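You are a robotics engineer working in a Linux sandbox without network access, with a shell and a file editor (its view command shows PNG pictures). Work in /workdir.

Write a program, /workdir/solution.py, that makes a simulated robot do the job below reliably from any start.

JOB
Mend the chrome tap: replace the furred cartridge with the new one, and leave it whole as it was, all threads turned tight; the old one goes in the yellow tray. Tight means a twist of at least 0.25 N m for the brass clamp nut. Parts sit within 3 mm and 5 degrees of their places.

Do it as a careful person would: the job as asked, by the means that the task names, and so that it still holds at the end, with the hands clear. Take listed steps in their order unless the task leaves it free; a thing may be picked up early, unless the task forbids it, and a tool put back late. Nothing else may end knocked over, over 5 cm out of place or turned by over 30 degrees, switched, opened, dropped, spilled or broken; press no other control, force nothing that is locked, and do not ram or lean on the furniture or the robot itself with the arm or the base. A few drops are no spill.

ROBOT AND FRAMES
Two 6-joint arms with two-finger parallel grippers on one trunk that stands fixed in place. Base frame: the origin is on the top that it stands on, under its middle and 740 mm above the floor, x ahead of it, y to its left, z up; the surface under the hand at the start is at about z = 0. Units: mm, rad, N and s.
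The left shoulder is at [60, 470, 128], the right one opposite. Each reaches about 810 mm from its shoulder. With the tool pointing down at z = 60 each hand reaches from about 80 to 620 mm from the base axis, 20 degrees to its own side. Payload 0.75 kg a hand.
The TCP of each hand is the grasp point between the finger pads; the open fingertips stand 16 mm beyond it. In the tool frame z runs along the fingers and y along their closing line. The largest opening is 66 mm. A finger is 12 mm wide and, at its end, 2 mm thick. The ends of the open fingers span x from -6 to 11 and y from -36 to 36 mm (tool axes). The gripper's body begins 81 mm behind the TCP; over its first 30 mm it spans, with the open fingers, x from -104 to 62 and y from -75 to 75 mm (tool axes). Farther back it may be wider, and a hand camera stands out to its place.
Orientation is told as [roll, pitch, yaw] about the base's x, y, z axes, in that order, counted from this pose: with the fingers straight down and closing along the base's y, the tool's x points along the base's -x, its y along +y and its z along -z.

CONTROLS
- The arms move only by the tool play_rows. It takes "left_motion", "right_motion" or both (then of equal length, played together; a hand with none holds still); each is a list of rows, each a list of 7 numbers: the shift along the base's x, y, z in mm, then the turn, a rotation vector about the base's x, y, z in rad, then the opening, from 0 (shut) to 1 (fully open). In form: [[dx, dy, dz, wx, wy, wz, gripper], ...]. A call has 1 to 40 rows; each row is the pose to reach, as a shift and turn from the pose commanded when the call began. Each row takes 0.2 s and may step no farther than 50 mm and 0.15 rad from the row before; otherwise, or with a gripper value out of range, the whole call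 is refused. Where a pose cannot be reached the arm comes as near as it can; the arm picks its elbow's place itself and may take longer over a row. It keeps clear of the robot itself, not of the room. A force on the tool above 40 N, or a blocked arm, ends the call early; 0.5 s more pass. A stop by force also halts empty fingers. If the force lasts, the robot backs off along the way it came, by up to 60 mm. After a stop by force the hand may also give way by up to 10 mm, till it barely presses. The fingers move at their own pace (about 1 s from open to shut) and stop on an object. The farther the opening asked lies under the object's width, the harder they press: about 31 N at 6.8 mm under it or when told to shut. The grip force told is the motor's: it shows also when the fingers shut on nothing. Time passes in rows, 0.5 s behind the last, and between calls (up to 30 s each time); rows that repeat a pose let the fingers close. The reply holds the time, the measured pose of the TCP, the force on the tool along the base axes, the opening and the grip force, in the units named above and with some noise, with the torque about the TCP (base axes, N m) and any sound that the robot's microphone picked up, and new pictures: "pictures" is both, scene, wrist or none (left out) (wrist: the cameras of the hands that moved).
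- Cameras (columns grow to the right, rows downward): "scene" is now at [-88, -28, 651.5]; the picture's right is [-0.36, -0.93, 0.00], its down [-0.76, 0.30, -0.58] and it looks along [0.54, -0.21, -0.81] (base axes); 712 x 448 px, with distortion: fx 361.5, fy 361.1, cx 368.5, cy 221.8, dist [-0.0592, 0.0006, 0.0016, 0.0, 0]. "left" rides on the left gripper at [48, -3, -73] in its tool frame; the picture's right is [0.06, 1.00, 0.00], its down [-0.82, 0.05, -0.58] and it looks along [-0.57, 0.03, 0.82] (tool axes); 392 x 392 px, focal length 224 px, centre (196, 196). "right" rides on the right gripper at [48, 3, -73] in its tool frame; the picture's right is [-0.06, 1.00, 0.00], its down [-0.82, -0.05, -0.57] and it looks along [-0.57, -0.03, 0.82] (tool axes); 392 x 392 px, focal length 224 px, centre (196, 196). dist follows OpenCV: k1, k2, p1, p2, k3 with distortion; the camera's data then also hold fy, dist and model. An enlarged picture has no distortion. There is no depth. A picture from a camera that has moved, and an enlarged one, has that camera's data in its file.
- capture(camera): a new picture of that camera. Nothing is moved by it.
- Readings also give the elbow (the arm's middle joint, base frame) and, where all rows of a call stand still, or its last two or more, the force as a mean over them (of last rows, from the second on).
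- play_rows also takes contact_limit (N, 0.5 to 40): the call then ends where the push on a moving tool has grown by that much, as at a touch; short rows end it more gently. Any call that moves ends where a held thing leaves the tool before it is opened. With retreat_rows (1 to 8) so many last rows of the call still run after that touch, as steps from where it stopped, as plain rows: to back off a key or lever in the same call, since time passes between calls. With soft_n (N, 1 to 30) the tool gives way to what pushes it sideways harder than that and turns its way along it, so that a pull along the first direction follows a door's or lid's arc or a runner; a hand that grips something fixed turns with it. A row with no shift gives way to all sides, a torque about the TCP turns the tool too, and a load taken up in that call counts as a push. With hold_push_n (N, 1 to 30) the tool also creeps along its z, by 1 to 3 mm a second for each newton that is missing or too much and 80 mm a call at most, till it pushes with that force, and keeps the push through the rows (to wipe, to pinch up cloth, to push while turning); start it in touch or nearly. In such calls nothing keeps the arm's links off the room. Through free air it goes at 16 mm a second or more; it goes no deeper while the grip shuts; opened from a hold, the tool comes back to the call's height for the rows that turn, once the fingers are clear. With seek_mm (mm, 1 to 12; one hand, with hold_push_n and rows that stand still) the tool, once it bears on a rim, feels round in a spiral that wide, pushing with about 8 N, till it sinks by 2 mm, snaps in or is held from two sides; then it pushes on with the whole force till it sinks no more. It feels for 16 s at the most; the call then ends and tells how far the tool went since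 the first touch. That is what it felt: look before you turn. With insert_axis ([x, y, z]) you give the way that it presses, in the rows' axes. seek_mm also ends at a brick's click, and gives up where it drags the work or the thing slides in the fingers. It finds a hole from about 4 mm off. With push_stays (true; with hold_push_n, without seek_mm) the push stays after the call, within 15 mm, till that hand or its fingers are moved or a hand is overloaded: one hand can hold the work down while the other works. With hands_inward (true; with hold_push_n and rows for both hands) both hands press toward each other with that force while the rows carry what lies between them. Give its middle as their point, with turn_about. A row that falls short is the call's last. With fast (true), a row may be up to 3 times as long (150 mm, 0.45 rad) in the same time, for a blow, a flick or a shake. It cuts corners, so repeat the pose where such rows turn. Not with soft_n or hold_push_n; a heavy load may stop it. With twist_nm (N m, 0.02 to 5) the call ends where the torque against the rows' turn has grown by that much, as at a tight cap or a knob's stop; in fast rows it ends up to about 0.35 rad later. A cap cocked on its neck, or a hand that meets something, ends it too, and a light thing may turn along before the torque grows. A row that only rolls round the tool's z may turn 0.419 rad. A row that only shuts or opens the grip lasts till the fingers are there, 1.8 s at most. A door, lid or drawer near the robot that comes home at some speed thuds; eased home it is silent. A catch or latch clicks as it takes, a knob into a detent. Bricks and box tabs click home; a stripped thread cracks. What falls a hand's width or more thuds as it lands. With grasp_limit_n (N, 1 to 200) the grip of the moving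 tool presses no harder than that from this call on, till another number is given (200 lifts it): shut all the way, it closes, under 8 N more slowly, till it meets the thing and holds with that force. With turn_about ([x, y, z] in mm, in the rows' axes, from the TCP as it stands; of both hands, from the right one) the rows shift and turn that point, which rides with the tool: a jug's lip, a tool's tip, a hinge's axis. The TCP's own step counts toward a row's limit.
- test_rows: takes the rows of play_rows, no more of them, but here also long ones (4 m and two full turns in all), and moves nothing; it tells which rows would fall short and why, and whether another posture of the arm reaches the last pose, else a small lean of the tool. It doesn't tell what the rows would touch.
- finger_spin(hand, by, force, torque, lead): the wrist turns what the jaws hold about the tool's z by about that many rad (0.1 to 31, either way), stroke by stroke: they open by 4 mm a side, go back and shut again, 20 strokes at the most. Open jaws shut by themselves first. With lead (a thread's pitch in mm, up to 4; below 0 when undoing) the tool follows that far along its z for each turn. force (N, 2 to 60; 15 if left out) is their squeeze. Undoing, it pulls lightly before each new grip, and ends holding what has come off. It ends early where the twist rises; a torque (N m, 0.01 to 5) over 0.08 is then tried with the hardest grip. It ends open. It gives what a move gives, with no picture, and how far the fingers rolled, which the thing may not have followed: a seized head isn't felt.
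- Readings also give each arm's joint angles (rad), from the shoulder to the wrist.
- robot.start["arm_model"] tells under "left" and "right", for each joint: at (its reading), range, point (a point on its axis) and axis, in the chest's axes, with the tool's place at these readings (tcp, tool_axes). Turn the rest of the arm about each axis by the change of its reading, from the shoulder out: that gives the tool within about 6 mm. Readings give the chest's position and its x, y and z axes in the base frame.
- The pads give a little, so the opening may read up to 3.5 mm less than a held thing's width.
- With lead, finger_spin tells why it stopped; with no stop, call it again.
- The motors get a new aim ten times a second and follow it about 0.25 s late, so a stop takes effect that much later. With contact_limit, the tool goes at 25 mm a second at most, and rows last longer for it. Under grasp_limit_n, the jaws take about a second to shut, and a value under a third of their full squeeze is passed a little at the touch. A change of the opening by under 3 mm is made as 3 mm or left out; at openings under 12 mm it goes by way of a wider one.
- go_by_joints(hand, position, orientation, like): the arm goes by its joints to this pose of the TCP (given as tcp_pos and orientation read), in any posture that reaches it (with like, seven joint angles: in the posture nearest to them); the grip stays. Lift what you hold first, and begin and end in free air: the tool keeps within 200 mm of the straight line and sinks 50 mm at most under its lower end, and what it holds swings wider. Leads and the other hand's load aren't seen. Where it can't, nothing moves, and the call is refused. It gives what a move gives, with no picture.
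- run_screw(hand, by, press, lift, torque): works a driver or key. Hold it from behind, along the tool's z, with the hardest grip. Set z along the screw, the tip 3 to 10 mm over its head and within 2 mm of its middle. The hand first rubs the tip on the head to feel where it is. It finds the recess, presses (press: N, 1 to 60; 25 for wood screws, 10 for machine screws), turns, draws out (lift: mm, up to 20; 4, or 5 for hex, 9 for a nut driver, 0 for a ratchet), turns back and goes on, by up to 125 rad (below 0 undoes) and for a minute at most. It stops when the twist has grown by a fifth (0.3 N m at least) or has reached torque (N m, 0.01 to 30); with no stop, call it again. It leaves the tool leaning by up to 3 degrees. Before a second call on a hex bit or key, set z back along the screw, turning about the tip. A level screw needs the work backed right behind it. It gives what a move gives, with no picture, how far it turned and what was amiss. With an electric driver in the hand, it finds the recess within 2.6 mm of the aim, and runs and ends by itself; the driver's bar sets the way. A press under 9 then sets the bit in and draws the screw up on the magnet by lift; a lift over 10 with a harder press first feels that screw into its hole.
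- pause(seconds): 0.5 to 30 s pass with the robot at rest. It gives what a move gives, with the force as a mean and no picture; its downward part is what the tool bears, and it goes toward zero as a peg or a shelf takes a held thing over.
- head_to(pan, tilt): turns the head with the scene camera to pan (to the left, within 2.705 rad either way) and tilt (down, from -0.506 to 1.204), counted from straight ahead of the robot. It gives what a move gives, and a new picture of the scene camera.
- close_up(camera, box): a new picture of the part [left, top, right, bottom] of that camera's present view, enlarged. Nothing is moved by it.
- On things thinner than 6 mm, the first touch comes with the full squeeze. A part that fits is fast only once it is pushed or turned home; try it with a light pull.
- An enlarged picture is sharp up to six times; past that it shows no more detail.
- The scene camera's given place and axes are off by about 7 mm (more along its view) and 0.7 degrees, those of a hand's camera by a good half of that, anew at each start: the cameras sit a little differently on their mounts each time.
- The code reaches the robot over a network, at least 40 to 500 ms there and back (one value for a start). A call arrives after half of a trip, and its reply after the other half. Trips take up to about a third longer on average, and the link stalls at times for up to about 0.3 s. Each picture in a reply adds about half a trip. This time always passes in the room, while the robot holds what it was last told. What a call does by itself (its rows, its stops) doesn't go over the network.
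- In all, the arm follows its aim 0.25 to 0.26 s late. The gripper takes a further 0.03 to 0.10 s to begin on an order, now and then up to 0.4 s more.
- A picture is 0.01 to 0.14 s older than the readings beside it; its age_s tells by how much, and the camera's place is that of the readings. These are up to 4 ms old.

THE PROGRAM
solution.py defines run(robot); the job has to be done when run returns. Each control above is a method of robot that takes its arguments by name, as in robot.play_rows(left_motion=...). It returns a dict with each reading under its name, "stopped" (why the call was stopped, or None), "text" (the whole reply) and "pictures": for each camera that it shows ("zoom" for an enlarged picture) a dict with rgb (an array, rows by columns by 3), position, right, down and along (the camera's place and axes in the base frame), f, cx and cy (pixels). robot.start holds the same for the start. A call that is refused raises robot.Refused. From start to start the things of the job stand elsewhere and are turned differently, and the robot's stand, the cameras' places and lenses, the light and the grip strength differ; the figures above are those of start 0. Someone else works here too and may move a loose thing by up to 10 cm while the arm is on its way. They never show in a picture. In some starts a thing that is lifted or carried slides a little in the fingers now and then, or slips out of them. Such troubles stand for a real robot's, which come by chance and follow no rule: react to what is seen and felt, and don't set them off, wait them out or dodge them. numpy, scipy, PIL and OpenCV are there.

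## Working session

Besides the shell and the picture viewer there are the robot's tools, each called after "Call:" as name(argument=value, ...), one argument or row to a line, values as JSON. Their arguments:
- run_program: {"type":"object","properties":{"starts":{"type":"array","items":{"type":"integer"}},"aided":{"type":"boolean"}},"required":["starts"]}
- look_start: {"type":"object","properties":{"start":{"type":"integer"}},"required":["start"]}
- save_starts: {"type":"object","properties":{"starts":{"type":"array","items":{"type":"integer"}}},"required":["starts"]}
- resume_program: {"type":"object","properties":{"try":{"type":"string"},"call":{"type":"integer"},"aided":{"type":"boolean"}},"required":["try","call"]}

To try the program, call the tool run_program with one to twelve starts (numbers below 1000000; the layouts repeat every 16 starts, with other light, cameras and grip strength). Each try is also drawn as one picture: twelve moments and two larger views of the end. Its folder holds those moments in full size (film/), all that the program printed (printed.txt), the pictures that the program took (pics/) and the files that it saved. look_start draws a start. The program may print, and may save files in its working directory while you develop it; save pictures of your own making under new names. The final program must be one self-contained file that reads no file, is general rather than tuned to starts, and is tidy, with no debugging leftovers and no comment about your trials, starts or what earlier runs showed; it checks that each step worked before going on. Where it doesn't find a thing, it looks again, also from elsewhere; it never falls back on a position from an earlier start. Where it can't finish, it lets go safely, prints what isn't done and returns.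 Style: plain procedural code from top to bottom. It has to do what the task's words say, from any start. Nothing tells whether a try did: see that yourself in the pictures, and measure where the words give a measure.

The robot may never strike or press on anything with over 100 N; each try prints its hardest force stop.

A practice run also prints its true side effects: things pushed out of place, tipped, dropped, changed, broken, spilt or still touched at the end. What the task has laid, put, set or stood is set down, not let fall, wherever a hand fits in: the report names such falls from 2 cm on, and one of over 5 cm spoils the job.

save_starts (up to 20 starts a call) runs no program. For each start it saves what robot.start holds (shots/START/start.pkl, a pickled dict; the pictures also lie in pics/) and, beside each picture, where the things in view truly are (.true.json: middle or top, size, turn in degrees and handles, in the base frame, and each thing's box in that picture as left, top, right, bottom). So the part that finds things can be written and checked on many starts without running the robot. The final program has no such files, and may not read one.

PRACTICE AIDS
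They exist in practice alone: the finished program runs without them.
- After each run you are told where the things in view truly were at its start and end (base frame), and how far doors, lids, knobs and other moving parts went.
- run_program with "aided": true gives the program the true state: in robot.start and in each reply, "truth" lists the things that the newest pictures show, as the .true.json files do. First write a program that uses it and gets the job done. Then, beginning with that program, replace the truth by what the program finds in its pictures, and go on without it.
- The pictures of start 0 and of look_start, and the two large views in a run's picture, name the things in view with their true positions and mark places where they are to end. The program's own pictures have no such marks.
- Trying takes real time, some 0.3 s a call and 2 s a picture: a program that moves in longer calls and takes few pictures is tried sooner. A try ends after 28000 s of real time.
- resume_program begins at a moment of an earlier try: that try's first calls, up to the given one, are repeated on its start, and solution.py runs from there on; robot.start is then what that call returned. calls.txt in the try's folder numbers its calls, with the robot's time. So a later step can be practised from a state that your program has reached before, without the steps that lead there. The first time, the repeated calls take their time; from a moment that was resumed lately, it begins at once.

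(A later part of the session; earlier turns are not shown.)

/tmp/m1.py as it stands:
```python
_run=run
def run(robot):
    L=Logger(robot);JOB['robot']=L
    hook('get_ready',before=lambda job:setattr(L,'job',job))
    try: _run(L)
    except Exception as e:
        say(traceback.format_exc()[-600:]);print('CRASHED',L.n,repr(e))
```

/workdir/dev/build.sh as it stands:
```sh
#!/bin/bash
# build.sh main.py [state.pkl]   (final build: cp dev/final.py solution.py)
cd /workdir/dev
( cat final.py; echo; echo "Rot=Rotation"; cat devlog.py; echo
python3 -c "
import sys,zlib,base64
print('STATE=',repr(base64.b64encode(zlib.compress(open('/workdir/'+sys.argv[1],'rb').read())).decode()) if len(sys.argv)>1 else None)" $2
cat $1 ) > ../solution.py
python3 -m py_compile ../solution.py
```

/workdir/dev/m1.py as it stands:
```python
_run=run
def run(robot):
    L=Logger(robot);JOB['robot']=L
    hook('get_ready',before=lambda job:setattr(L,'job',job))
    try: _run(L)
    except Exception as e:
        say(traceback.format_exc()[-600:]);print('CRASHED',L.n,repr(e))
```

```bash
cd /workdir; sed -n 980,1460p dev/final.py
```

```text
    job['places'].pop(name, None)
    return abs(width - PARTS[name]['width']) < 3


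def part_at(job, hand):
    return tool(job, hand) @ job[hand]['held']


def carrying(job, hand, P):
    """The tool pose that has the held part at P."""
    return P @ inv(job[hand]['held'])


def check_hold(job, hand):
    name = job[hand]['load']
    if 'left the tool' in job['now']['text'] or opening(job, hand) < PARTS[name]['width'] - 6:
        job['places'][name] = part_at(job, hand)
        raise Slipped('the %s slipped out of the fingers' % name)


def see_held(job, hand):
    """Measure how the part lies in the fingers."""
    check_hold(job, hand)
    arm = job[hand]
    pic, part = look(job, hand), PARTS[arm['load']]
    turn = np.degrees(np.arctan2(*arm['held'][1, :2]))
    guess, freedom = turned(part_at(job, hand), -turn), (.02, .1, .1 * ('dots' in part))
    fits = [fit_part(pic, part, guess, (10, 2, 10), freedom, [turn])]
    if fits[0][1] < .7:
        for lean in (-.15, .15, -.3, .3):
            fits.append(fit_part(pic, part, guess @ small([0, 0, 0, 0, lean, 0]), (12, 2, 14), freedom, [turn]))
    P, seen = max(fits, key=lambda fit: fit[1])
    if seen > .55:
        arm['held'] = inv(tool(job, hand)) @ P


def carry(job, hand, P, pace=25.):
    go(job, hand, carrying(job, hand, P), pace)
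    check_hold(job, hand)


def fetch(job, hand, name):
    """Find a loose part, look at it once more from close by, and lift it."""
    width = PARTS[name]['width']
    for _ in range(5):
        P = find(job, hand, name)
        yaw = clear_yaw(job, hand, name, P)
        if abs(yaw - heading(tool(job, hand))) > 20:
            go(job, hand, at_height(holding(name, P, yaw), tool(job, hand)[2, 3]))
        go(job, hand, moved(holding(name, P, yaw), [0, 0, 40]), 15, 1.)
        P = see_on_mat(job, hand, name, P[:2, 3], 10)
        if P is None:
            continue
        if name in ('ring', 'nut'):
            grip(job, hand, (width + 20) / 66)
        approach(job, hand, holding(name, P, yaw))
        settle(job, hand, holding(name, P, yaw), 1.3)
        if take_hold(job, hand, name, P):
            go(job, hand, moved(tool(job, hand), [0, 0, 50]), 12)
            see_held(job, hand)
            return
        job['places'][name] = P
        grip(job, hand, (width + 18) / 67)
    raise Trouble('the fingers do not get hold of the ' + name)


def lift_clear(job, hand):
    """Lift the held part straight up till it is clear of the tap."""
    name, start = job[hand]['load'], tool(job, hand)
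    part = PARTS[name]
    clear = part['meets'] + 15 if name == 'cartridge' else STEM_TOP + part['height'] + 12
    for _ in range(3):
        offset = tool(job, hand)[2, 3] - part_at(job, hand)[2, 3]
        if part_at(job, hand)[2, 3] < part['meets'] - 3:
            creep(job, hand, at_height(start, part['meets'] + offset), 5)
        if part_at(job, hand)[2, 3] < clear:
            approach(job, hand, at_height(start, clear + offset))
        see_held(job, hand)
        if part_at(job, hand)[2, 3] > clear - 6:
            return
    raise Slipped('the %s does not lift off' % name)


def push_home(job, hand, turn):
    """Lower the held part over the tap's axis till it is on its seat, or nearly; false if it will not go."""
    part, tilt = PARTS[job[hand]['load']], job[hand]['held'][0, 2]
    for attempt, offset in enumerate([(0, 0), (-.7, -.6), (.6, -.7), (-.6, .7), (.7, .6), (0, 0)]):
        xy = job['axis'] + offset
        carry(job, hand, upright(xy, part['meets'] + 16, turn), 7)
        see_held(job, hand)
        if creep(job, hand, carrying(job, hand, upright(xy, part['guided'], turn))):
            push_down(job, hand, 8)
        elif attempt % 2 == 0:
            push_down(job, hand, 8, 3, seek_mm=3)
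        see_held(job, hand)
        if part['seat'] + part['slack'] < part_at(job, hand)[2, 3] < part['guided'] - 3:
            creep(job, hand, carrying(job, hand, upright(job['axis'], part['seat'] + part['slack'] - 3, turn)))
            see_held(job, hand)
        P = part_at(job, hand)
        if P[2, 3] < part['seat'] + part['slack'] and P[2, 2] > .99:
            return True
        approach(job, hand, moved(tool(job, hand), [0, 0, part['meets'] + 14 - P[2, 3]]))
        if abs(job[hand]['held'][0, 2] - tilt) > .14:
            break
    return False


def set_down(job, name):
    """Take the part in the left hand from over the tap to a free place on the mat."""
    part, taken = PARTS[name], obstacles(job, name)[:, :2]
    turn = 0 if name == 'lever' else YAW
    leave_tap(job, 'left')
    if abs(joints(job, 'left')[5] - .4) > 1.5:
        roll(job, .4 - joints(job, 'left')[5])
    carry(job, 'left', upright(BESIDE, 165 + part['height'], turn), 30)
    for place in PLACES:
        if np.linalg.norm(taken - place, axis=1).min() < part['radius'] + 20:
            continue
        P = upright(place, MAT_Z + part['height'], turn)
        carry(job, 'left', moved(P, [0, 0, 70]), 30)
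        carry(job, 'left', moved(P, [0, 0, 22]), 15)
        see_held(job, 'left')
        if creep(job, 'left', carrying(job, 'left', moved(P, [0, 0, 2])), 5) or part_at(job, 'left')[2, 3] < P[2, 3] + 8:
            job['places'][name] = at_height(part_at(job, 'left'), P[2, 3])
            grip(job, 'left', min(1, (part['width'] + 16) / 66))
            go(job, 'left', moved(tool(job, 'left'), [0, 0, 80]), 20)
            go(job, 'left', over(BESIDE, 200, YAW), 30, 1.)
            return
        carry(job, 'left', moved(P, [0, 0, 70]), 15)
    raise Trouble('there is no free place on the mat for the ' + name)


# ---------------------------------------------------------------- stripping the tap

def regrip_nut(job, top, angle):
    """Open, wind the last joint to angle, and take the nut, whose top is at this height."""
    P = upright(job['axis'], top)
    for _ in range(3):
        if opening(job, 'left') < 30:
            let_go(job, 'left')
            go(job, 'left', over(job['axis'], 190, YAW), 15)
            approach(job, 'left', holding('nut', P, YAW, 0))
        grip(job, 'left', 1)
        settle(job, 'left', moved(holding('nut', P, heading(tool(job, 'left')), 0), [0, 0, 5]), 3)
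        wind_to(job, angle)
        settle(job, 'left', holding('nut', P, heading(tool(job, 'left')), 0))
        if take_hold(job, 'left', 'nut', P):
            return
    raise Slipped('the fingers do not get hold of the nut')


def nut_lifts(job):
    if not creep(job, 'left', moved(tool(job, 'left'), [0, 0, 12])):
        return False
    see_held(job, 'left')
    return part_at(job, 'left')[2, 3] > THREAD_START + 5


def unscrew(job, top):
    """Turn the nut up its thread and lift it off; one that only rests on the thread's start lifts, but does not turn."""
    raised = top > PARTS['nut']['seat'] + 1
    for stroke in range(9):
        regrip_nut(job, top, -2.6)
        if (raised or stroke > 3) and nut_lifts(job):
            return
        if not roll(job, 5.2, PITCH):
            top = min(top + 1.25, THREAD_START)
            if top > THREAD_START - .5 and nut_lifts(job):
                return
    raise Trouble('the nut does not come off its thread')


def pull_lever(job, attempt):
    """Pull the lever off briskly: under a slow pull the fingers creep off it and the tap lifts along."""
    if tool(job, 'left')[2, 3] < PARTS['shroud']['seat'] + 19.5:
        raise Slipped('the fingers reach past the lever to the shroud')
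    play(job, 'left', [np.array([0, 0, 45 + 10 * attempt, 0, 0, 0])], fast=attempt > 0)
    see_held(job, 'left')
    if part_at(job, 'left')[2, 3] < PARTS['lever']['seat'] + 10:
        raise Slipped('the lever stayed on its stem')


def take_off(job, name, P, attempt):
    """Grip the part that sits on the tap at P, free it and lift it clear."""
    goal = holding(name, P, YAW, dict(lever=20, nut=0).get(name))
    if name == 'lever' or abs(heading(tool(job, 'left')) - YAW) > 10:
        go(job, 'left', at_height(goal, 190), 15)
    approach(job, 'left', goal)
    if name == 'nut':
        unscrew(job, P[2, 3])
    else:
        settle(job, 'left', goal, 1.2)
        if not take_hold(job, 'left', name, P):
            raise Slipped('the fingers missed the ' + name)
    if name == 'lever':
        pull_lever(job, attempt)
    lift_clear(job, 'left')


def strip(job, name, disturbed=False):
    """Take a part off the tap and stand it on the mat; if it slips out on the way, see where it has got to."""
    for attempt in range(6):
        fell = job['places'].get(name)
        P = None
        if fell is None or np.hypot(*fell[:2, 3]) < 40:
            come_near_tap(job)
            P = see_on_tap(job, name, 14 if attempt or disturbed else 0)
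        if P is None and fell is None:
            raise Trouble('the %s is not to be seen on the tap' % name)
        if P is None:
            find(job, 'left', name)
            return
        if name in ('shroud', 'nut') and not (attempt or disturbed):
            job['axis'] = P[:2, 3]
        try:
            take_off(job, name, P, attempt)
            set_down(job, name)
            return
        except Slipped:
            let_go(job, 'left')
    raise Trouble('the %s does not come off' % name)


# ---------------------------------------------------------------- exchanging the cartridge

def take_old(job):
    """Lift the old cartridge out of the tap by its neck."""
    P = upright(job['axis'], PARTS['cartridge']['seat'])
    usual = bearing(job, 'right', job['axis'])
    go(job, 'right', moved(over(job['axis'], 190, usual, 35), 2 * AWAY['right']), 30, 1.)
    for yaw in (usual, usual - 10, usual + 10):
        go(job, 'right', over(job['axis'], 190, yaw, 35), 20)
        if fit_part(look(job, 'right'), PARTS['stem'], P, (4, 4, 4), (0, 0, .03))[1] > .55:
            break
    else:
        raise Trouble('the old cartridge is not to be seen in the tap')
    approach(job, 'right', holding('cartridge', P, yaw, 35))
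    settle(job, 'right', holding('cartridge', P, yaw, 35))
    if not take_hold(job, 'right', 'cartridge', P):
        raise Slipped('the fingers missed the old cartridge')
    lift_clear(job, 'right')
    leave_tap(job, 'right')


def lying_at(spot):
    """The pose of a cartridge, its foot just touching down, that is being laid on its side at a spot."""
    return upright(spot[:2, 3], 50.5, 110 + heading(spot)) @ small([16, 0, 0, 0, np.radians(65), 0])


def lay_down(job, spot):
    carry(job, 'right', moved(lying_at(spot), [0, 0, 25]), 12)
    carry(job, 'right', moved(lying_at(spot), [0, 0, 10]), 8)
    push_down(job, 'right', 4, 8)
    grip(job, 'right', .55)
    go(job, 'right', moved(tool(job, 'right'), [0, 0, 90]), 15)


def lay_in_tray(job, tray):
    """Take the held cartridge over the tray, see that this is still there, and lay the cartridge in it."""
    for _ in range(3):
        carry(job, 'right', upright([-100, -150], 190, 70), 30)
        carry(job, 'right', moved(lying_at(tray), [0, 0, 75]), 30)
        see_held(job, 'right')
        tray, seen = fit_part(look(job, 'right', None), PARTS['tray'], tray, (20, 20, 0), (0, 0, .05))
        if seen > .33:
            lay_down(job, tray)
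            return
        tray = find_tray(job)[0]
    raise Trouble('the yellow tray is not where it seemed to be')


def tray_filled(job):
    """Whether something that is not yellow, and about as large as a cartridge, lies in the tray."""
    tray, pic = find_tray(job)
    colours = colours_at(pic, tray, grid((40, 50, 0), 2))
    blue = np.log((colours[:, 2] + 8) / (colours[:, 1] + 8))
    return np.mean(blue > np.median(blue) + .55) > .12


def remove_old(job):
    """Lift the old cartridge out of the tap and lay it in the tray."""
    for _ in range(4):
        tray = find_tray(job)[0]
        try:
            take_old(job)
            lay_in_tray(job, tray)
        except Slipped:
            let_go(job, 'right')
        if tray_filled(job):
            job['places'].pop('cartridge', None)
            return
    raise Trouble('the old cartridge does not get into the tray')


def put_in(job):
    """Stand the cartridge that the right hand holds in the tap's bore."""
    yaw = bearing(job, 'right', job['axis'])
    clear = upright(job['axis'], PARTS['cartridge']['meets'] + 18, yaw)
    carry(job, 'right', moved(clear, 2 * AWAY['right']), 30)
    carry(job, 'right', clear, 15)
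    see_held(job, 'right')
    if not (push_home(job, 'right', yaw) or push_home(job, 'right', yaw - 10)):
        raise Trouble('the new cartridge does not go into the tap')
    let_go(job, 'right')


def turn_home(job):
    """Turn the new cartridge till the tongue under it drops into its slot."""
    come_near_tap(job)
    yaw, pushes = YAW, 0
    for attempt in range(8):
        go(job, 'left', over(job['axis'], 188, yaw), 15)
        P = see_stem(job)
        if P is None:
            yaw = YAW + 15 * (-1) ** attempt
            continue
        off = (heading(P) + 90) % 180 - 90
        if pushes and P[2, 3] < 145 + 1.5 * pushes and abs(off) < 2.5 + pushes / 2:
            leave_tap(job, 'left')
            return
        goal = over(job['axis'], 144, yaw)
        approach(job, 'left', goal)
        settle(job, 'left', goal, 1.2)
        grip(job, 'left', 0)
        roll(job, np.radians(-off), pace=.2)
        push_down(job, 'left', 5, 6)
        pushes += 1
        let_go(job, 'left')
    raise Trouble('the new cartridge does not drop into its slot')


def fit_new(job):
    """Stand the new cartridge in the tap and turn it into its slot."""
    for _ in range(4):
        try:
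            fetch(job, 'right', 'cartridge')
            put_in(job)
        except Slipped:
            let_go(job, 'right')
            if np.hypot(*job['places']['cartridge'][:2, 3]) > 10:
                continue
            del job['places']['cartridge']
        withdraw(job, 'right')
        turn_home(job)
        return
    raise Trouble('the new cartridge does not stay in the fingers')


# ---------------------------------------------------------------- building the tap up again

def put_on(job, name):
    """Take the part in the left hand from the mat down on to the tap; false if it had to go back to the mat."""
    part = PARTS[name]
    turn = 0 if name == 'lever' else YAW
    clear = upright(job['axis'], STEM_TOP + part['height'] + 13, turn)
    carry(job, 'left', upright(BESIDE, 165 + part['height'], turn), 30)
    carry(job, 'left', moved(clear, AWAY['left']), 30)
    see_held(job, 'left')
    carry(job, 'left', clear, 12)
    if push_home(job, 'left', turn):
        return True
    lift_clear(job, 'left')
    set_down(job, name)
    return False


def tighten(job):
    """Run the nut down its thread, then turn it on slowly till it resists with well over the twist asked for."""
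    rolled = 0.
    for stroke in range(10):
        regrip_nut(job, max(PARTS['nut']['seat'], THREAD_START - rolled * PITCH / (2 * np.pi)), 2.6)
        if not stroke:
            push_down(job, 'left', 4, 3)
        start, fast = joints(job, 'left')[5], rolled < 11
        stop = roll(job, -5.2 if fast else -3.9, PITCH, .4 if fast else .1, twist_nm=.25)
        rolled += start - joints(job, 'left')[5]
        if 'torque' in stop and rolled > 11:
            break
    else:
        raise Slipped('the nut does not run down its thread')
    for attempt in range(6):
        regrip_nut(job, PARTS['nut']['seat'], .5 + .13 * attempt)
        if 'torque' in roll(job, -.5, pace=.025, twist_nm=TIGHT):
            return
    raise Slipped('the nut does not come tight')


def press_home(job, name):
    """Press the shroud or the lever down with the fingertips till it snaps in."""
    above = over(job['axis'], PARTS[name]['seat'] + 28, YAW, PARTS[name]['slant'])
    for attempt in range(4):
        if 'snap' in job['heard']:
            return
        approach(job, 'left', above)
        settle(job, 'left', above, 2)
        if grip(job, 'left', .45) > 36:
            grip(job, 'left', 1)
        else:
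            push_down(job, 'left', 30 if attempt else 24, 12)
            if attempt > 1 and 'snap' not in job['heard']:
                play(job, 'left', ramp(np.array([0, 0, -24., 0, 0, 0]), 3))
        approach(job, 'left', at_height(above, 195), 25)
    if 'snap' not in job['heard']:
        raise Slipped('the %s does not snap in' % name)


def check_seat(job, name, slack):
    P = see_on_tap(job, name, slack + 2, slack)
    if P is None or abs(heading(P)) > 5:
        raise Slipped('the %s does not sit on the tap as it should' % name)


def refit(job, name):
    """Put a part back on the tap and make it fast; if that goes wrong, take it off and begin anew."""
    for _ in range(5):
        try:
            fetch(job, 'left', name)
            job['heard'] = ''
            if not put_on(job, name):
                continue
            if name == 'nut':
                tighten(job)
            let_go(job, 'left')
            if name in ('shroud', 'lever'):
                check_seat(job, name, PARTS[name]['slack'] + 2)
                press_home(job, name)
            check_seat(job, name, 3)
            leave_tap(job, 'left')
            return
        except Slipped:
            let_go(job, 'left')
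            strip(job, name, True)
    raise Trouble('the %s does not go back on to the tap' % name)


# ---------------------------------------------------------------- the job

def clear_hands(job):
    """Set down whatever is still held, let go, and take both hands away."""
    for hand in ('left', 'right'):
        name = job[hand]['load']
        if name and opening(job, hand) > 5:
            x, y, z = part_at(job, hand)[:3, 3]
            if np.hypot(x, y) > 10 or z > PARTS[name]['meets']:
                if hand == 'left':
                    set_down(job, name)
                else:
                    carry(job, hand, upright([-100, -150], 190, 70), 30)
                    lay_down(job, upright([-150, -100], MAT_Z))
        let_go(job, hand)
        withdraw(job, hand)


def run(robot):
    job = dict(robot=robot, now=robot.start, heard='', base=np.eye(4), axis=np.zeros(2), places={})
    stack = ['lever', 'shroud', 'nut', 'ring']
    steps = [('find the tap', get_ready, ())]
    steps += [('take the %s off' % name, strip, (name,)) for name in stack]
    steps += [('lay the old cartridge in the tray', remove_old, ()), ('put the new cartridge in', fit_new, ())]
    steps += [('put the %s back' % name, refit, (name,)) for name in reversed(stack)]
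    mishaps = (Trouble, robot.Refused, ValueError, cv2.error)
    try:
        while steps:
            _, step, arguments = steps[0]
            step(job, *arguments)
            steps.pop(0)
        print('The tap has its new cartridge and is whole again; the old one is in the tray.')
    except mishaps as mishap:
        print('Stopped: %s. Not done: %s.' % (mishap, '; '.join(words for words, _, _ in steps)))
    try:
        if 'slab' in job:
            clear_hands(job)
    except mishaps as mishap:
        print('The hands are not clear: %s.' % mishap)
```

```bash
cd /workdir; cat dev/devlog.py; cd dev; ./build.sh m1.py; python3 lint.py; wc -l ../solution.py
```

```text
import json, pickle, base64, zlib, traceback
np.set_printoptions(precision=3,suppress=True,linewidth=200)
JOB={}
class Logger:
    def __init__(s,robot,n=0):
        s.robot=robot;s.start=robot.start;s.Refused=robot.Refused;s.n=n-1;s.job=None;s.truth={};s.note('start',{},robot.start)
    def note(s,name,kw,r):
        s.n+=1
        d={k:v for k,v in r.items() if k!='pictures'}
        for c,p in r.get('pictures',{}).items():
            cv2.imwrite('p%03d_%s.png'%(s.n,c),p['rgb'][:,:,::-1]); d.setdefault('pics',{})[c]={k:v for k,v in p.items() if k!='rgb'}
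        tr=r.get('truth') or []
        if r.get('pictures'): s.truth={}
        for t in (tr['things'] if isinstance(tr,dict) else tr):
            if 'centre' in t: s.truth[t['name']]=t
        x={}
        j=s.job
        if j and 'left' in j and 'right' in j and 'base' in j:
            old=j['now']
            if 'left_tcp_pos' in r: j['now']=r
            for h in('left','right'): x[h]=tool(j,h);x[h+'_mount']=j[h]['mount']
            j['now']=old
        extra=[l[:110] for l in r.get('text','').split('\n') if l.startswith(('heard','stopped','left hand','right hand'))]
        if extra: say('!!',*extra)
        with open('log.jsonl','a') as f: f.write(json.dumps(dict(n=s.n,call=name,kw=kw,r=d,x=x),default=lambda o:np.array(o).tolist())+'\n')
        return r
    def __getattr__(s,name):
        return lambda **kw: s.note(name,kw,getattr(s.robot,name)(**kw))
def say(*a):
    with open('dev.txt','a') as f: print(JOB['robot'].n if JOB else 0,*a,file=f)
def show(job,t='',h='left'):
    r=job['now'];T=tool(job,h);e=np.degrees(Rot.from_matrix(T[:3,:3]@DOWN).as_euler('xyz'))
    say(t,'p',T[:3,3].round(1),'o',e.round(1),'F',r[h+'_contact_force'],'Tz',r[h+'_wrist_torque'][2],'w',r[h+'_gripper_width'],'q6 %.2f'%r[h+'_joint angles'][-1])
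def save_state(job):
    j={k:v for k,v in job.items() if k not in('robot','now')}
    for h in('left','right'): j[h]=dict(j[h],pic=None,views=[{k:v for k,v in w.items() if k!='pic'} for w in j[h]['views']])
    j['n']=job['robot'].n
    pickle.dump(j,open('state_%d.pkl'%job['robot'].n,'wb'))
def dev_job(robot):
    old=pickle.loads(zlib.decompress(base64.b64decode(STATE))) if STATE else {}
    robot=Logger(robot,old.pop("n",0));job=JOB;job.update(robot=robot,now=robot.start,axis=np.zeros(2),places={},heard='')
    job.update(old)
    robot.job=job
    return job
def truths(*names):
    return ' '.join('%s %s y%d t%d'%(k.split()[0][:3] if 'cartr' in k else '',[int(c) for c in t['centre']],t['yaw'],t['tilt']) for k,t in JOB['robot'].truth.items() if any(n in k for n in names))
def hook(name,before=None,after=None):
    if name not in globals(): return
    f=globals()[name]
    def g(*a,**k):
        if before: before(*a,**k)
        r=f(*a,**k)
        if after: after(r,*a,**k)
        return r
    globals()[name]=g
def _fit(r,pic,part,guess,reach,*a,**k):
    name=[k for k,v in PARTS.items() if v is part];name=name[0] if name else '?';P=r[0]
    say('  fit',name,tuple(reach),P[:3,3].round(1),'lean',np.degrees(P[:2,2]).round(1),'yaw %.0f'%heading(P),'seen %.2f'%r[1],'| T',truths(dict(socket='body',stem='cartr').get(name,name)))
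hook('fit_part',after=_fit)
hook('see_held',after=lambda r,job,h:say('  held',job[h]['held'][:3,3].round(1),'yaw %.1f'%heading(part_at(job,h))))
hook('see_stem',after=lambda r,job:r is None or say('  stem yaw %.1f'%heading(r)))
hook('take_hold',after=lambda r,job,h,n,P:show(job,'grip '+n,h))
hook('push_down',after=lambda r,job,h,f,*a,**k:show(job,'push %s %s'%(f,k or ''),h))
hook('roll',after=lambda r,job,a,*b,**k:(job['now']['left_gripper_width']<50) and show(job,'roll %.2f'%a))
hook('fit_outline',after=lambda r,views,*a,**k:len(views)==2 and say('fingers',r[0].round(3),round(r[1],2)))
for _n in 'strip set_down refit find put_on tighten press_home remove_old lay_in_tray fit_new put_in turn_home clear_hands'.split():
    hook(_n,before=lambda job,*a,_n=_n,**k:(say('==',_n,*[x for x in a if isinstance(x,str)]),save_state(job)))
hook('clear_yaw',after=lambda r,*a:say('  yaw %.0f'%r))
hook('colour_spots',after=lambda r,pic,n:say('  spots',n,[q.round().tolist() for q in r]))
def _cm(r,pic,name):
    JOB_last[:]=[r]
JOB_last=[]
hook('colour_match',after=_cm)
hook('see_on_mat',after=lambda r,*a:r is None or say('  tint %.2f'%JOB_last[0][1][np.linalg.norm(JOB_last[0][0]-r[:2,3],axis=2)<20].max()))
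def _go(r,job,h,goal,pace=25.,*a,**k):
    with open('go.txt','a') as f: print(job['robot'].n,h,pace,*goal[:3,3].round(1),*gap(tool(job,h),goal).round(3),file=f)
hook('go',after=_go)
def _creep(r,job,h,goal,*a):
    say('  creep',r,job['robot'].n-JOB['n0'],'calls, miss',gap(goal,tool(job,h))[:3].round(1),'Fz',job['now'][h+'_contact_force'][2])
hook('creep',before=lambda *a:JOB.update(n0=JOB['robot'].n),after=_creep)
def _slip(self,*a):
    Exception.__init__(self,*a);say('!! SLIPPED',*a)
Slipped.__init__=_slip
def _tr(self,*a):
    Exception.__init__(self,*a);say('!! TROUBLE',*a)
Trouble.__init__=_tr
hook('tray_filled',after=lambda r,job:say('  tray filled',r))
unused []
1454 lines, longest [(125, 447), (125, 609), (127, 566), (128, 464), (129, 624), (129, 778)]
1551 ../solution.py
```

Call:
run_program(
  starts=[146,147,148,149,150,151,152,153,154,155,156,157],
  aided=true,
)

```text
start 146: the program ran to its end; ended at 927 s after 620 calls; force stops 0; side effects: none; picture: runs/049_start146/film.png
truly, at the start (base frame, mm): new cartridge middle [485.0, -90.0, 49.0], turned -7.0 degrees; chrome shroud middle [390.0, 40.0, 120.0], turned -90.0 degrees; chrome tap lever middle [357.0, 40.0, 152.0], turned -90.0 degrees; yellow tray top [250.0, -175.0, 13.0], turned -90.0 degrees; yellow tray middle [250.0, -175.0, 24.0], turned -90.0 degrees; mixer tap body middle [344.0, 40.0, 62.0], turned -90.0 degrees; plumbing job board middle [350.0, 40.0, 14.0], turned -90.0 degrees; tap leaflet middle [620.0, 40.0, 133.0], turned -90.0 degrees
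truly, at the end (base frame, mm): chrome shroud middle [390.0, 41.0, 120.0], turned -90.0 degrees; chrome tap lever middle [357.0, 42.0, 152.0], turned -91.0 degrees; furred cartridge middle [255.0, -183.0, 26.0], turned 21.0 degrees; yellow tray top [250.0, -175.0, 13.0], turned -90.0 degrees; yellow tray middle [250.0, -175.0, 24.0], turned -90.0 degrees; mixer tap body middle [343.0, 41.0, 62.0], turned -90.0 degrees; plumbing job board middle [350.0, 40.0, 14.0], turned -90.0 degrees; tap leaflet middle [620.0, 40.0, 133.0], turned -90.0 degrees
The tap has its new cartridge and is whole again; the old one is in the tray.

start 147: the program ran to its end; ended at 749 s after 594 calls; force stops 0; side effects: none; picture: runs/049_start147/film.png
truly, at the start (base frame, mm): new cartridge middle [335.0, -122.0, 49.0], turned -19.0 degrees; chrome shroud middle [390.0, 40.0, 120.0], turned -90.0 degrees; chrome tap lever middle [357.0, 40.0, 152.0], turned -90.0 degrees; yellow tray top [250.0, -175.0, 13.0], turned -90.0 degrees; yellow tray middle [250.0, -175.0, 24.0], turned -90.0 degrees; mixer tap body middle [344.0, 40.0, 62.0], turned -90.0 degrees; plumbing job board middle [350.0, 40.0, 14.0], turned -90.0 degrees; tap leaflet middle [620.0, 40.0, 133.0], turned -90.0 degrees
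truly, at the end (base frame, mm): new cartridge middle [389.0, 41.0, 118.0], turned -90.0 degrees; chrome shroud middle [390.0, 41.0, 120.0], turned -90.0 degrees; chrome tap lever middle [357.0, 42.0, 152.0], turned -91.0 degrees; furred cartridge middle [252.0, -180.0, 26.0], turned 21.0 degrees; yellow tray top [250.0, -175.0, 13.0], turned -90.0 degrees; yellow tray middle [250.0, -175.0, 24.0], turned -90.0 degrees; mixer tap body middle [343.0, 41.0, 62.0], turned -90.0 degrees; plumbing job board middle [350.0, 40.0, 14.0], turned -90.0 degrees; tap leaflet middle [620.0, 40.0, 133.0], turned -90.0 degrees
The tap has its new cartridge and is whole again; the old one is in the tray.

start 148: the program ran to its end; ended at 715 s after 610 calls; force stops 0; side effects: none; picture: runs/049_start148/film.png
truly, at the start (base frame, mm): new cartridge middle [456.0, -102.0, 49.0], turned -109.0 degrees; chrome shroud middle [390.0, 40.0, 120.0], turned -90.0 degrees; chrome tap lever middle [357.0, 40.0, 152.0], turned -90.0 degrees; yellow tray top [250.0, -175.0, 13.0], turned -90.0 degrees; yellow tray middle [250.0, -175.0, 24.0], turned -90.0 degrees; mixer tap body middle [344.0, 40.0, 62.0], turned -90.0 degrees; plumbing job board middle [350.0, 40.0, 14.0], turned -90.0 degrees; tap leaflet middle [620.0, 40.0, 133.0], turned -90.0 degrees
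truly, at the end (base frame, mm): new cartridge middle [389.0, 42.0, 118.0], turned -90.0 degrees; chrome shroud middle [389.0, 41.0, 120.0], turned -89.0 degrees; chrome tap lever middle [356.0, 41.0, 152.0], turned -90.0 degrees; furred cartridge middle [253.0, -178.0, 26.0], turned 20.0 degrees; yellow tray top [250.0, -175.0, 13.0], turned -90.0 degrees; yellow tray middle [250.0, -175.0, 24.0], turned -90.0 degrees; mixer tap body middle [343.0, 41.0, 62.0], turned -90.0 degrees; plumbing job board middle [350.0, 40.0, 14.0], turned -90.0 degrees; tap leaflet middle [620.0, 40.0, 133.0], turned -90.0 degrees
The tap has its new cartridge and is whole again; the old one is in the tray.

start 149: the program ran to its end; ended at 709 s after 636 calls; force stops 0; side effects: none; picture: runs/049_start149/film.png
truly, at the start (base frame, mm): new cartridge middle [370.0, -169.0, 49.0], turned -135.0 degrees; chrome shroud middle [290.0, -10.0, 120.0], turned -90.0 degrees; chrome tap lever middle [257.0, -10.0, 152.0], turned -90.0 degrees; yellow tray top [150.0, -225.0, 13.0], turned -90.0 degrees; mixer tap body middle [244.0, -10.0, 62.0], turned -90.0 degrees; plumbing job board middle [250.0, -10.0, 14.0], turned -90.0 degrees; yellow tray middle [150.0, -225.0, 24.0], turned -90.0 degrees; tap leaflet middle [520.0, -10.0, 133.0], turned -90.0 degrees
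truly, at the end (base frame, mm): new cartridge middle [289.0, -9.0, 118.0], turned -88.0 degrees; chrome shroud middle [289.0, -8.0, 120.0], turned -90.0 degrees; chrome tap lever middle [256.0, -8.0, 152.0], turned -90.0 degrees; furred cartridge middle [143.0, -237.0, 25.0], turned -159.0 degrees; yellow tray top [150.0, -225.0, 13.0], turned -90.0 degrees; yellow tray middle [150.0, -225.0, 24.0], turned -90.0 degrees; mixer tap body middle [243.0, -8.0, 62.0], turned -90.0 degrees; plumbing job board middle [250.0, -10.0, 14.0], turned -90.0 degrees; tap leaflet middle [520.0, -10.0, 133.0], turned -90.0 degrees
The tap has its new cartridge and is whole again; the old one is in the tray.

start 150: the program ran to its end; ended at 797 s after 604 calls; force stops 0; side effects: none; picture: runs/049_start150/film.png
truly, at the start (base frame, mm): new cartridge middle [453.0, -109.0, 49.0], turned -140.0 degrees; chrome shroud middle [390.0, 40.0, 120.0], turned -90.0 degrees; chrome tap lever middle [357.0, 40.0, 152.0], turned -90.0 degrees; yellow tray top [250.0, -175.0, 13.0], turned -90.0 degrees; yellow tray middle [250.0, -175.0, 24.0], turned -90.0 degrees; mixer tap body middle [344.0, 40.0, 62.0], turned -90.0 degrees; green work shorts middle [111.0, 795.0, 33.0], its own corners (two of the hem, then the upper outer ends) [[59.0, 803.0, 1.0], [64.0, 686.0, 1.0], [172.0, 672.0, 3.0], [199.0, 821.0, 3.0]], the middle of its top edge [128.0, 716.0, 1.0], 18% lying open; plumbing job board middle [350.0, 40.0, 14.0], turned -90.0 degrees; tap leaflet middle [620.0, 40.0, 133.0], turned -90.0 degrees
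truly, at the end (base frame, mm): chrome shroud middle [388.0, 42.0, 120.0], turned -85.0 degrees; chrome tap lever middle [356.0, 42.0, 152.0], turned -90.0 degrees; furred cartridge middle [254.0, -185.0, 26.0], turned 19.0 degrees; yellow tray top [250.0, -175.0, 13.0], turned -90.0 degrees; yellow tray middle [250.0, -175.0, 24.0], turned -90.0 degrees; mixer tap body middle [342.0, 42.0, 62.0], turned -90.0 degrees; plumbing job board middle [350.0, 40.0, 14.0], turned -90.0 degrees; tap leaflet middle [620.0, 40.0, 133.0], turned -90.0 degrees
The tap has its new cartridge and is whole again; the old one is in the tray.

start 151: the program ran to its end; ended at 795 s after 579 calls; force stops 0; side effects: none; picture: runs/049_start151/film.png
truly, at the start (base frame, mm): new cartridge middle [358.0, -104.0, 49.0], turned -118.0 degrees; chrome shroud middle [390.0, 40.0, 120.0], turned -90.0 degrees; chrome tap lever middle [357.0, 40.0, 152.0], turned -90.0 degrees; yellow tray top [250.0, -175.0, 13.0], turned -90.0 degrees; yellow tray middle [250.0, -175.0, 24.0], turned -90.0 degrees; mixer tap body middle [344.0, 40.0, 62.0], turned -90.0 degrees; plumbing job board middle [350.0, 40.0, 14.0], turned -90.0 degrees; tap leaflet middle [620.0, 40.0, 133.0], turned -90.0 degrees
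truly, at the end (base frame, mm): new cartridge middle [389.0, 41.0, 118.0], turned -92.0 degrees; chrome shroud middle [389.0, 41.0, 120.0], turned -90.0 degrees; chrome tap lever middle [356.0, 42.0, 152.0], turned -91.0 degrees; furred cartridge middle [255.0, -184.0, 26.0], turned 16.0 degrees; yellow tray top [250.0, -175.0, 13.0], turned -90.0 degrees; yellow tray middle [250.0, -175.0, 24.0], turned -90.0 degrees; mixer tap body middle [343.0, 41.0, 62.0], turned -90.0 degrees; plumbing job board middle [350.0, 40.0, 14.0], turned -90.0 degrees; tap leaflet middle [620.0, 40.0, 133.0], turned -90.0 degrees
The tap has its new cartridge and is whole again; the old one is in the tray.

start 152: the program ran to its end; ended at 735 s after 623 calls; force stops 0; side effects: none; picture: runs/049_start152/film.png
truly, at the start (base frame, mm): new cartridge middle [364.0, -189.0, 49.0], turned -81.0 degrees; chrome shroud middle [390.0, 40.0, 120.0], turned -90.0 degrees; chrome tap lever middle [357.0, 40.0, 152.0], turned -90.0 degrees; yellow tray top [250.0, -175.0, 13.0], turned -90.0 degrees; yellow tray middle [250.0, -175.0, 24.0], turned -90.0 degrees; mixer tap body middle [344.0, 40.0, 62.0], turned -90.0 degrees; plumbing job board middle [350.0, 40.0, 14.0], turned -90.0 degrees; tap leaflet middle [625.0, 46.0, 133.0], turned -90.0 degrees
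truly, at the end (base frame, mm): chrome shroud middle [389.0, 41.0, 120.0], turned -90.0 degrees; chrome tap lever middle [356.0, 41.0, 152.0], turned -90.0 degrees; furred cartridge middle [253.0, -181.0, 26.0], turned 18.0 degrees; yellow tray top [250.0, -175.0, 13.0], turned -90.0 degrees; yellow tray middle [250.0, -175.0, 24.0], turned -90.0 degrees; mixer tap body middle [342.0, 41.0, 62.0], turned -90.0 degrees; plumbing job board middle [350.0, 40.0, 14.0], turned -90.0 degrees
The tap has its new cartridge and is whole again; the old one is in the tray.

start 153: the program ran to its end; ended at 791 s after 593 calls; force stops 0; side effects: none; picture: runs/049_start153/film.png
truly, at the start (base frame, mm): new cartridge middle [377.0, -180.0, 49.0], turned -136.0 degrees; chrome shroud middle [390.0, 40.0, 120.0], turned -90.0 degrees; chrome tap lever middle [357.0, 40.0, 152.0], turned -90.0 degrees; yellow tray top [250.0, -175.0, 13.0], turned -90.0 degrees; yellow tray middle [250.0, -175.0, 24.0], turned -90.0 degrees; mixer tap body middle [344.0, 40.0, 62.0], turned -90.0 degrees; plumbing job board middle [350.0, 40.0, 14.0], turned -90.0 degrees; tap leaflet middle [620.0, 40.0, 133.0], turned -90.0 degrees
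truly, at the end (base frame, mm): new cartridge middle [391.0, 41.0, 118.0], turned -90.0 degrees; chrome shroud middle [390.0, 41.0, 120.0], turned -90.0 degrees; chrome tap lever middle [357.0, 41.0, 152.0], turned -90.0 degrees; furred cartridge middle [254.0, -184.0, 26.0], turned 18.0 degrees; yellow tray top [250.0, -175.0, 13.0], turned -90.0 degrees; yellow tray middle [250.0, -175.0, 24.0], turned -90.0 degrees; mixer tap body middle [344.0, 41.0, 62.0], turned -90.0 degrees; plumbing job board middle [350.0, 40.0, 14.0], turned -90.0 degrees; tap leaflet middle [620.0, 40.0, 133.0], turned -90.0 degrees
The tap has its new cartridge and is whole again; the old one is in the tray.

start 154: the program ran to its end; ended at 862 s after 637 calls; force stops 0; side effects: none; picture: runs/049_start154/film.png
truly, at the start (base frame, mm): new cartridge middle [364.0, -102.0, 49.0], turned 15.0 degrees; chrome shroud middle [390.0, 40.0, 120.0], turned -90.0 degrees; chrome tap lever middle [357.0, 40.0, 152.0], turned -90.0 degrees; yellow tray top [250.0, -175.0, 13.0], turned -90.0 degrees; yellow tray middle [250.0, -175.0, 24.0], turned -90.0 degrees; mixer tap body middle [344.0, 40.0, 62.0], turned -90.0 degrees; plumbing job board middle [350.0, 40.0, 14.0], turned -90.0 degrees; tap leaflet middle [620.0, 40.0, 133.0], turned -90.0 degrees
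truly, at the end (base frame, mm): new cartridge middle [389.0, 41.0, 118.0], turned 90.0 degrees; chrome shroud middle [389.0, 42.0, 120.0], turned -84.0 degrees; chrome tap lever middle [356.0, 41.0, 152.0], turned -90.0 degrees; furred cartridge middle [253.0, -179.0, 26.0], turned 20.0 degrees; yellow tray top [250.0, -175.0, 13.0], turned -90.0 degrees; yellow tray middle [250.0, -175.0, 24.0], turned -90.0 degrees; mixer tap body middle [342.0, 42.0, 62.0], turned -90.0 degrees; plumbing job board middle [350.0, 40.0, 14.0], turned -90.0 degrees; tap leaflet middle [620.0, 40.0, 133.0], turned -90.0 degrees
The tap has its new cartridge and is whole again; the old one is in the tray.

start 155: the program ran to its end; ended at 733 s after 632 calls; force stops 0; side effects: none; picture: runs/049_start155/film.png
truly, at the start (base frame, mm): new cartridge middle [486.0, -128.0, 49.0], turned -165.0 degrees; chrome shroud middle [390.0, 40.0, 120.0], turned -90.0 degrees; chrome tap lever middle [357.0, 40.0, 152.0], turned -90.0 degrees; yellow tray top [250.0, -175.0, 13.0], turned -90.0 degrees; yellow tray middle [250.0, -175.0, 24.0], turned -90.0 degrees; mixer tap body middle [344.0, 40.0, 62.0], turned -90.0 degrees; plumbing job board middle [350.0, 40.0, 14.0], turned -90.0 degrees; tap leaflet middle [620.0, 40.0, 133.0], turned -90.0 degrees
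truly, at the end (base frame, mm): chrome shroud middle [389.0, 41.0, 120.0], turned -88.0 degrees; chrome tap lever middle [356.0, 44.0, 152.0], turned -95.0 degrees; furred cartridge middle [253.0, -181.0, 26.0], turned 18.0 degrees; yellow tray top [250.0, -175.0, 13.0], turned -90.0 degrees; yellow tray middle [250.0, -175.0, 24.0], turned -90.0 degrees; mixer tap body middle [343.0, 41.0, 62.0], turned -90.0 degrees; plumbing job board middle [350.0, 40.0, 14.0], turned -90.0 degrees; tap leaflet middle [620.0, 40.0, 133.0], turned -90.0 degrees
The tap has its new cartridge and is whole again; the old one is in the tray.

start 156: the program ran to its end; ended at 780 s after 619 calls; force stops 0; side effects: none; picture: runs/049_start156/film.png
truly, at the start (base frame, mm): new cartridge middle [358.0, -132.0, 49.0], turned -4.0 degrees; chrome shroud middle [290.0, 40.0, 120.0], turned -90.0 degrees; chrome tap lever middle [257.0, 40.0, 152.0], turned -90.0 degrees; yellow tray top [150.0, -175.0, 13.0], turned -90.0 degrees; mixer tap body middle [244.0, 40.0, 62.0], turned -90.0 degrees; plumbing job board middle [250.0, 40.0, 14.0], turned -90.0 degrees; yellow tray middle [150.0, -175.0, 24.0], turned -90.0 degrees; tap leaflet middle [524.0, 37.0, 133.0], turned -91.0 degrees
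truly, at the end (base frame, mm): new cartridge middle [290.0, 42.0, 118.0], turned 90.0 degrees; chrome shroud middle [289.0, 41.0, 120.0], turned -89.0 degrees; chrome tap lever middle [256.0, 42.0, 152.0], turned -90.0 degrees; furred cartridge middle [153.0, -186.0, 26.0], turned 21.0 degrees; yellow tray top [150.0, -175.0, 13.0], turned -90.0 degrees; yellow tray middle [150.0, -175.0, 24.0], turned -90.0 degrees; mixer tap body middle [243.0, 41.0, 62.0], turned -90.0 degrees; plumbing job board middle [250.0, 40.0, 14.0], turned -90.0 degrees
The tap has its new cartridge and is whole again; the old one is in the tray.

start 157: the program ran to its end; ended at 730 s after 607 calls; force stops 0; side effects: none; picture: runs/049_start157/film.png
truly, at the start (base frame, mm): new cartridge middle [477.0, -98.0, 49.0], turned -63.0 degrees; chrome shroud middle [390.0, 40.0, 120.0], turned -90.0 degrees; chrome tap lever middle [357.0, 40.0, 152.0], turned -90.0 degrees; yellow tray top [250.0, -175.0, 13.0], turned -90.0 degrees; yellow tray middle [250.0, -175.0, 24.0], turned -90.0 degrees; mixer tap body middle [344.0, 40.0, 62.0], turned -90.0 degrees; plumbing job board middle [350.0, 40.0, 14.0], turned -90.0 degrees; tap leaflet middle [621.0, 49.0, 133.0], turned -90.0 degrees
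truly, at the end (base frame, mm): chrome shroud middle [390.0, 41.0, 120.0], turned -89.0 degrees; chrome tap lever middle [357.0, 43.0, 152.0], turned -94.0 degrees; furred cartridge middle [252.0, -181.0, 26.0], turned 21.0 degrees; yellow tray top [250.0, -175.0, 13.0], turned -90.0 degrees; yellow tray middle [250.0, -175.0, 24.0], turned -90.0 degrees; mixer tap body middle [343.0, 41.0, 62.0], turned -90.0 degrees; plumbing job board middle [350.0, 40.0, 14.0], turned -90.0 degrees; tap leaflet middle [621.0, 49.0, 133.0], turned -90.0 degrees
The tap has its new cartridge and is whole again; the old one is in the tray.
```

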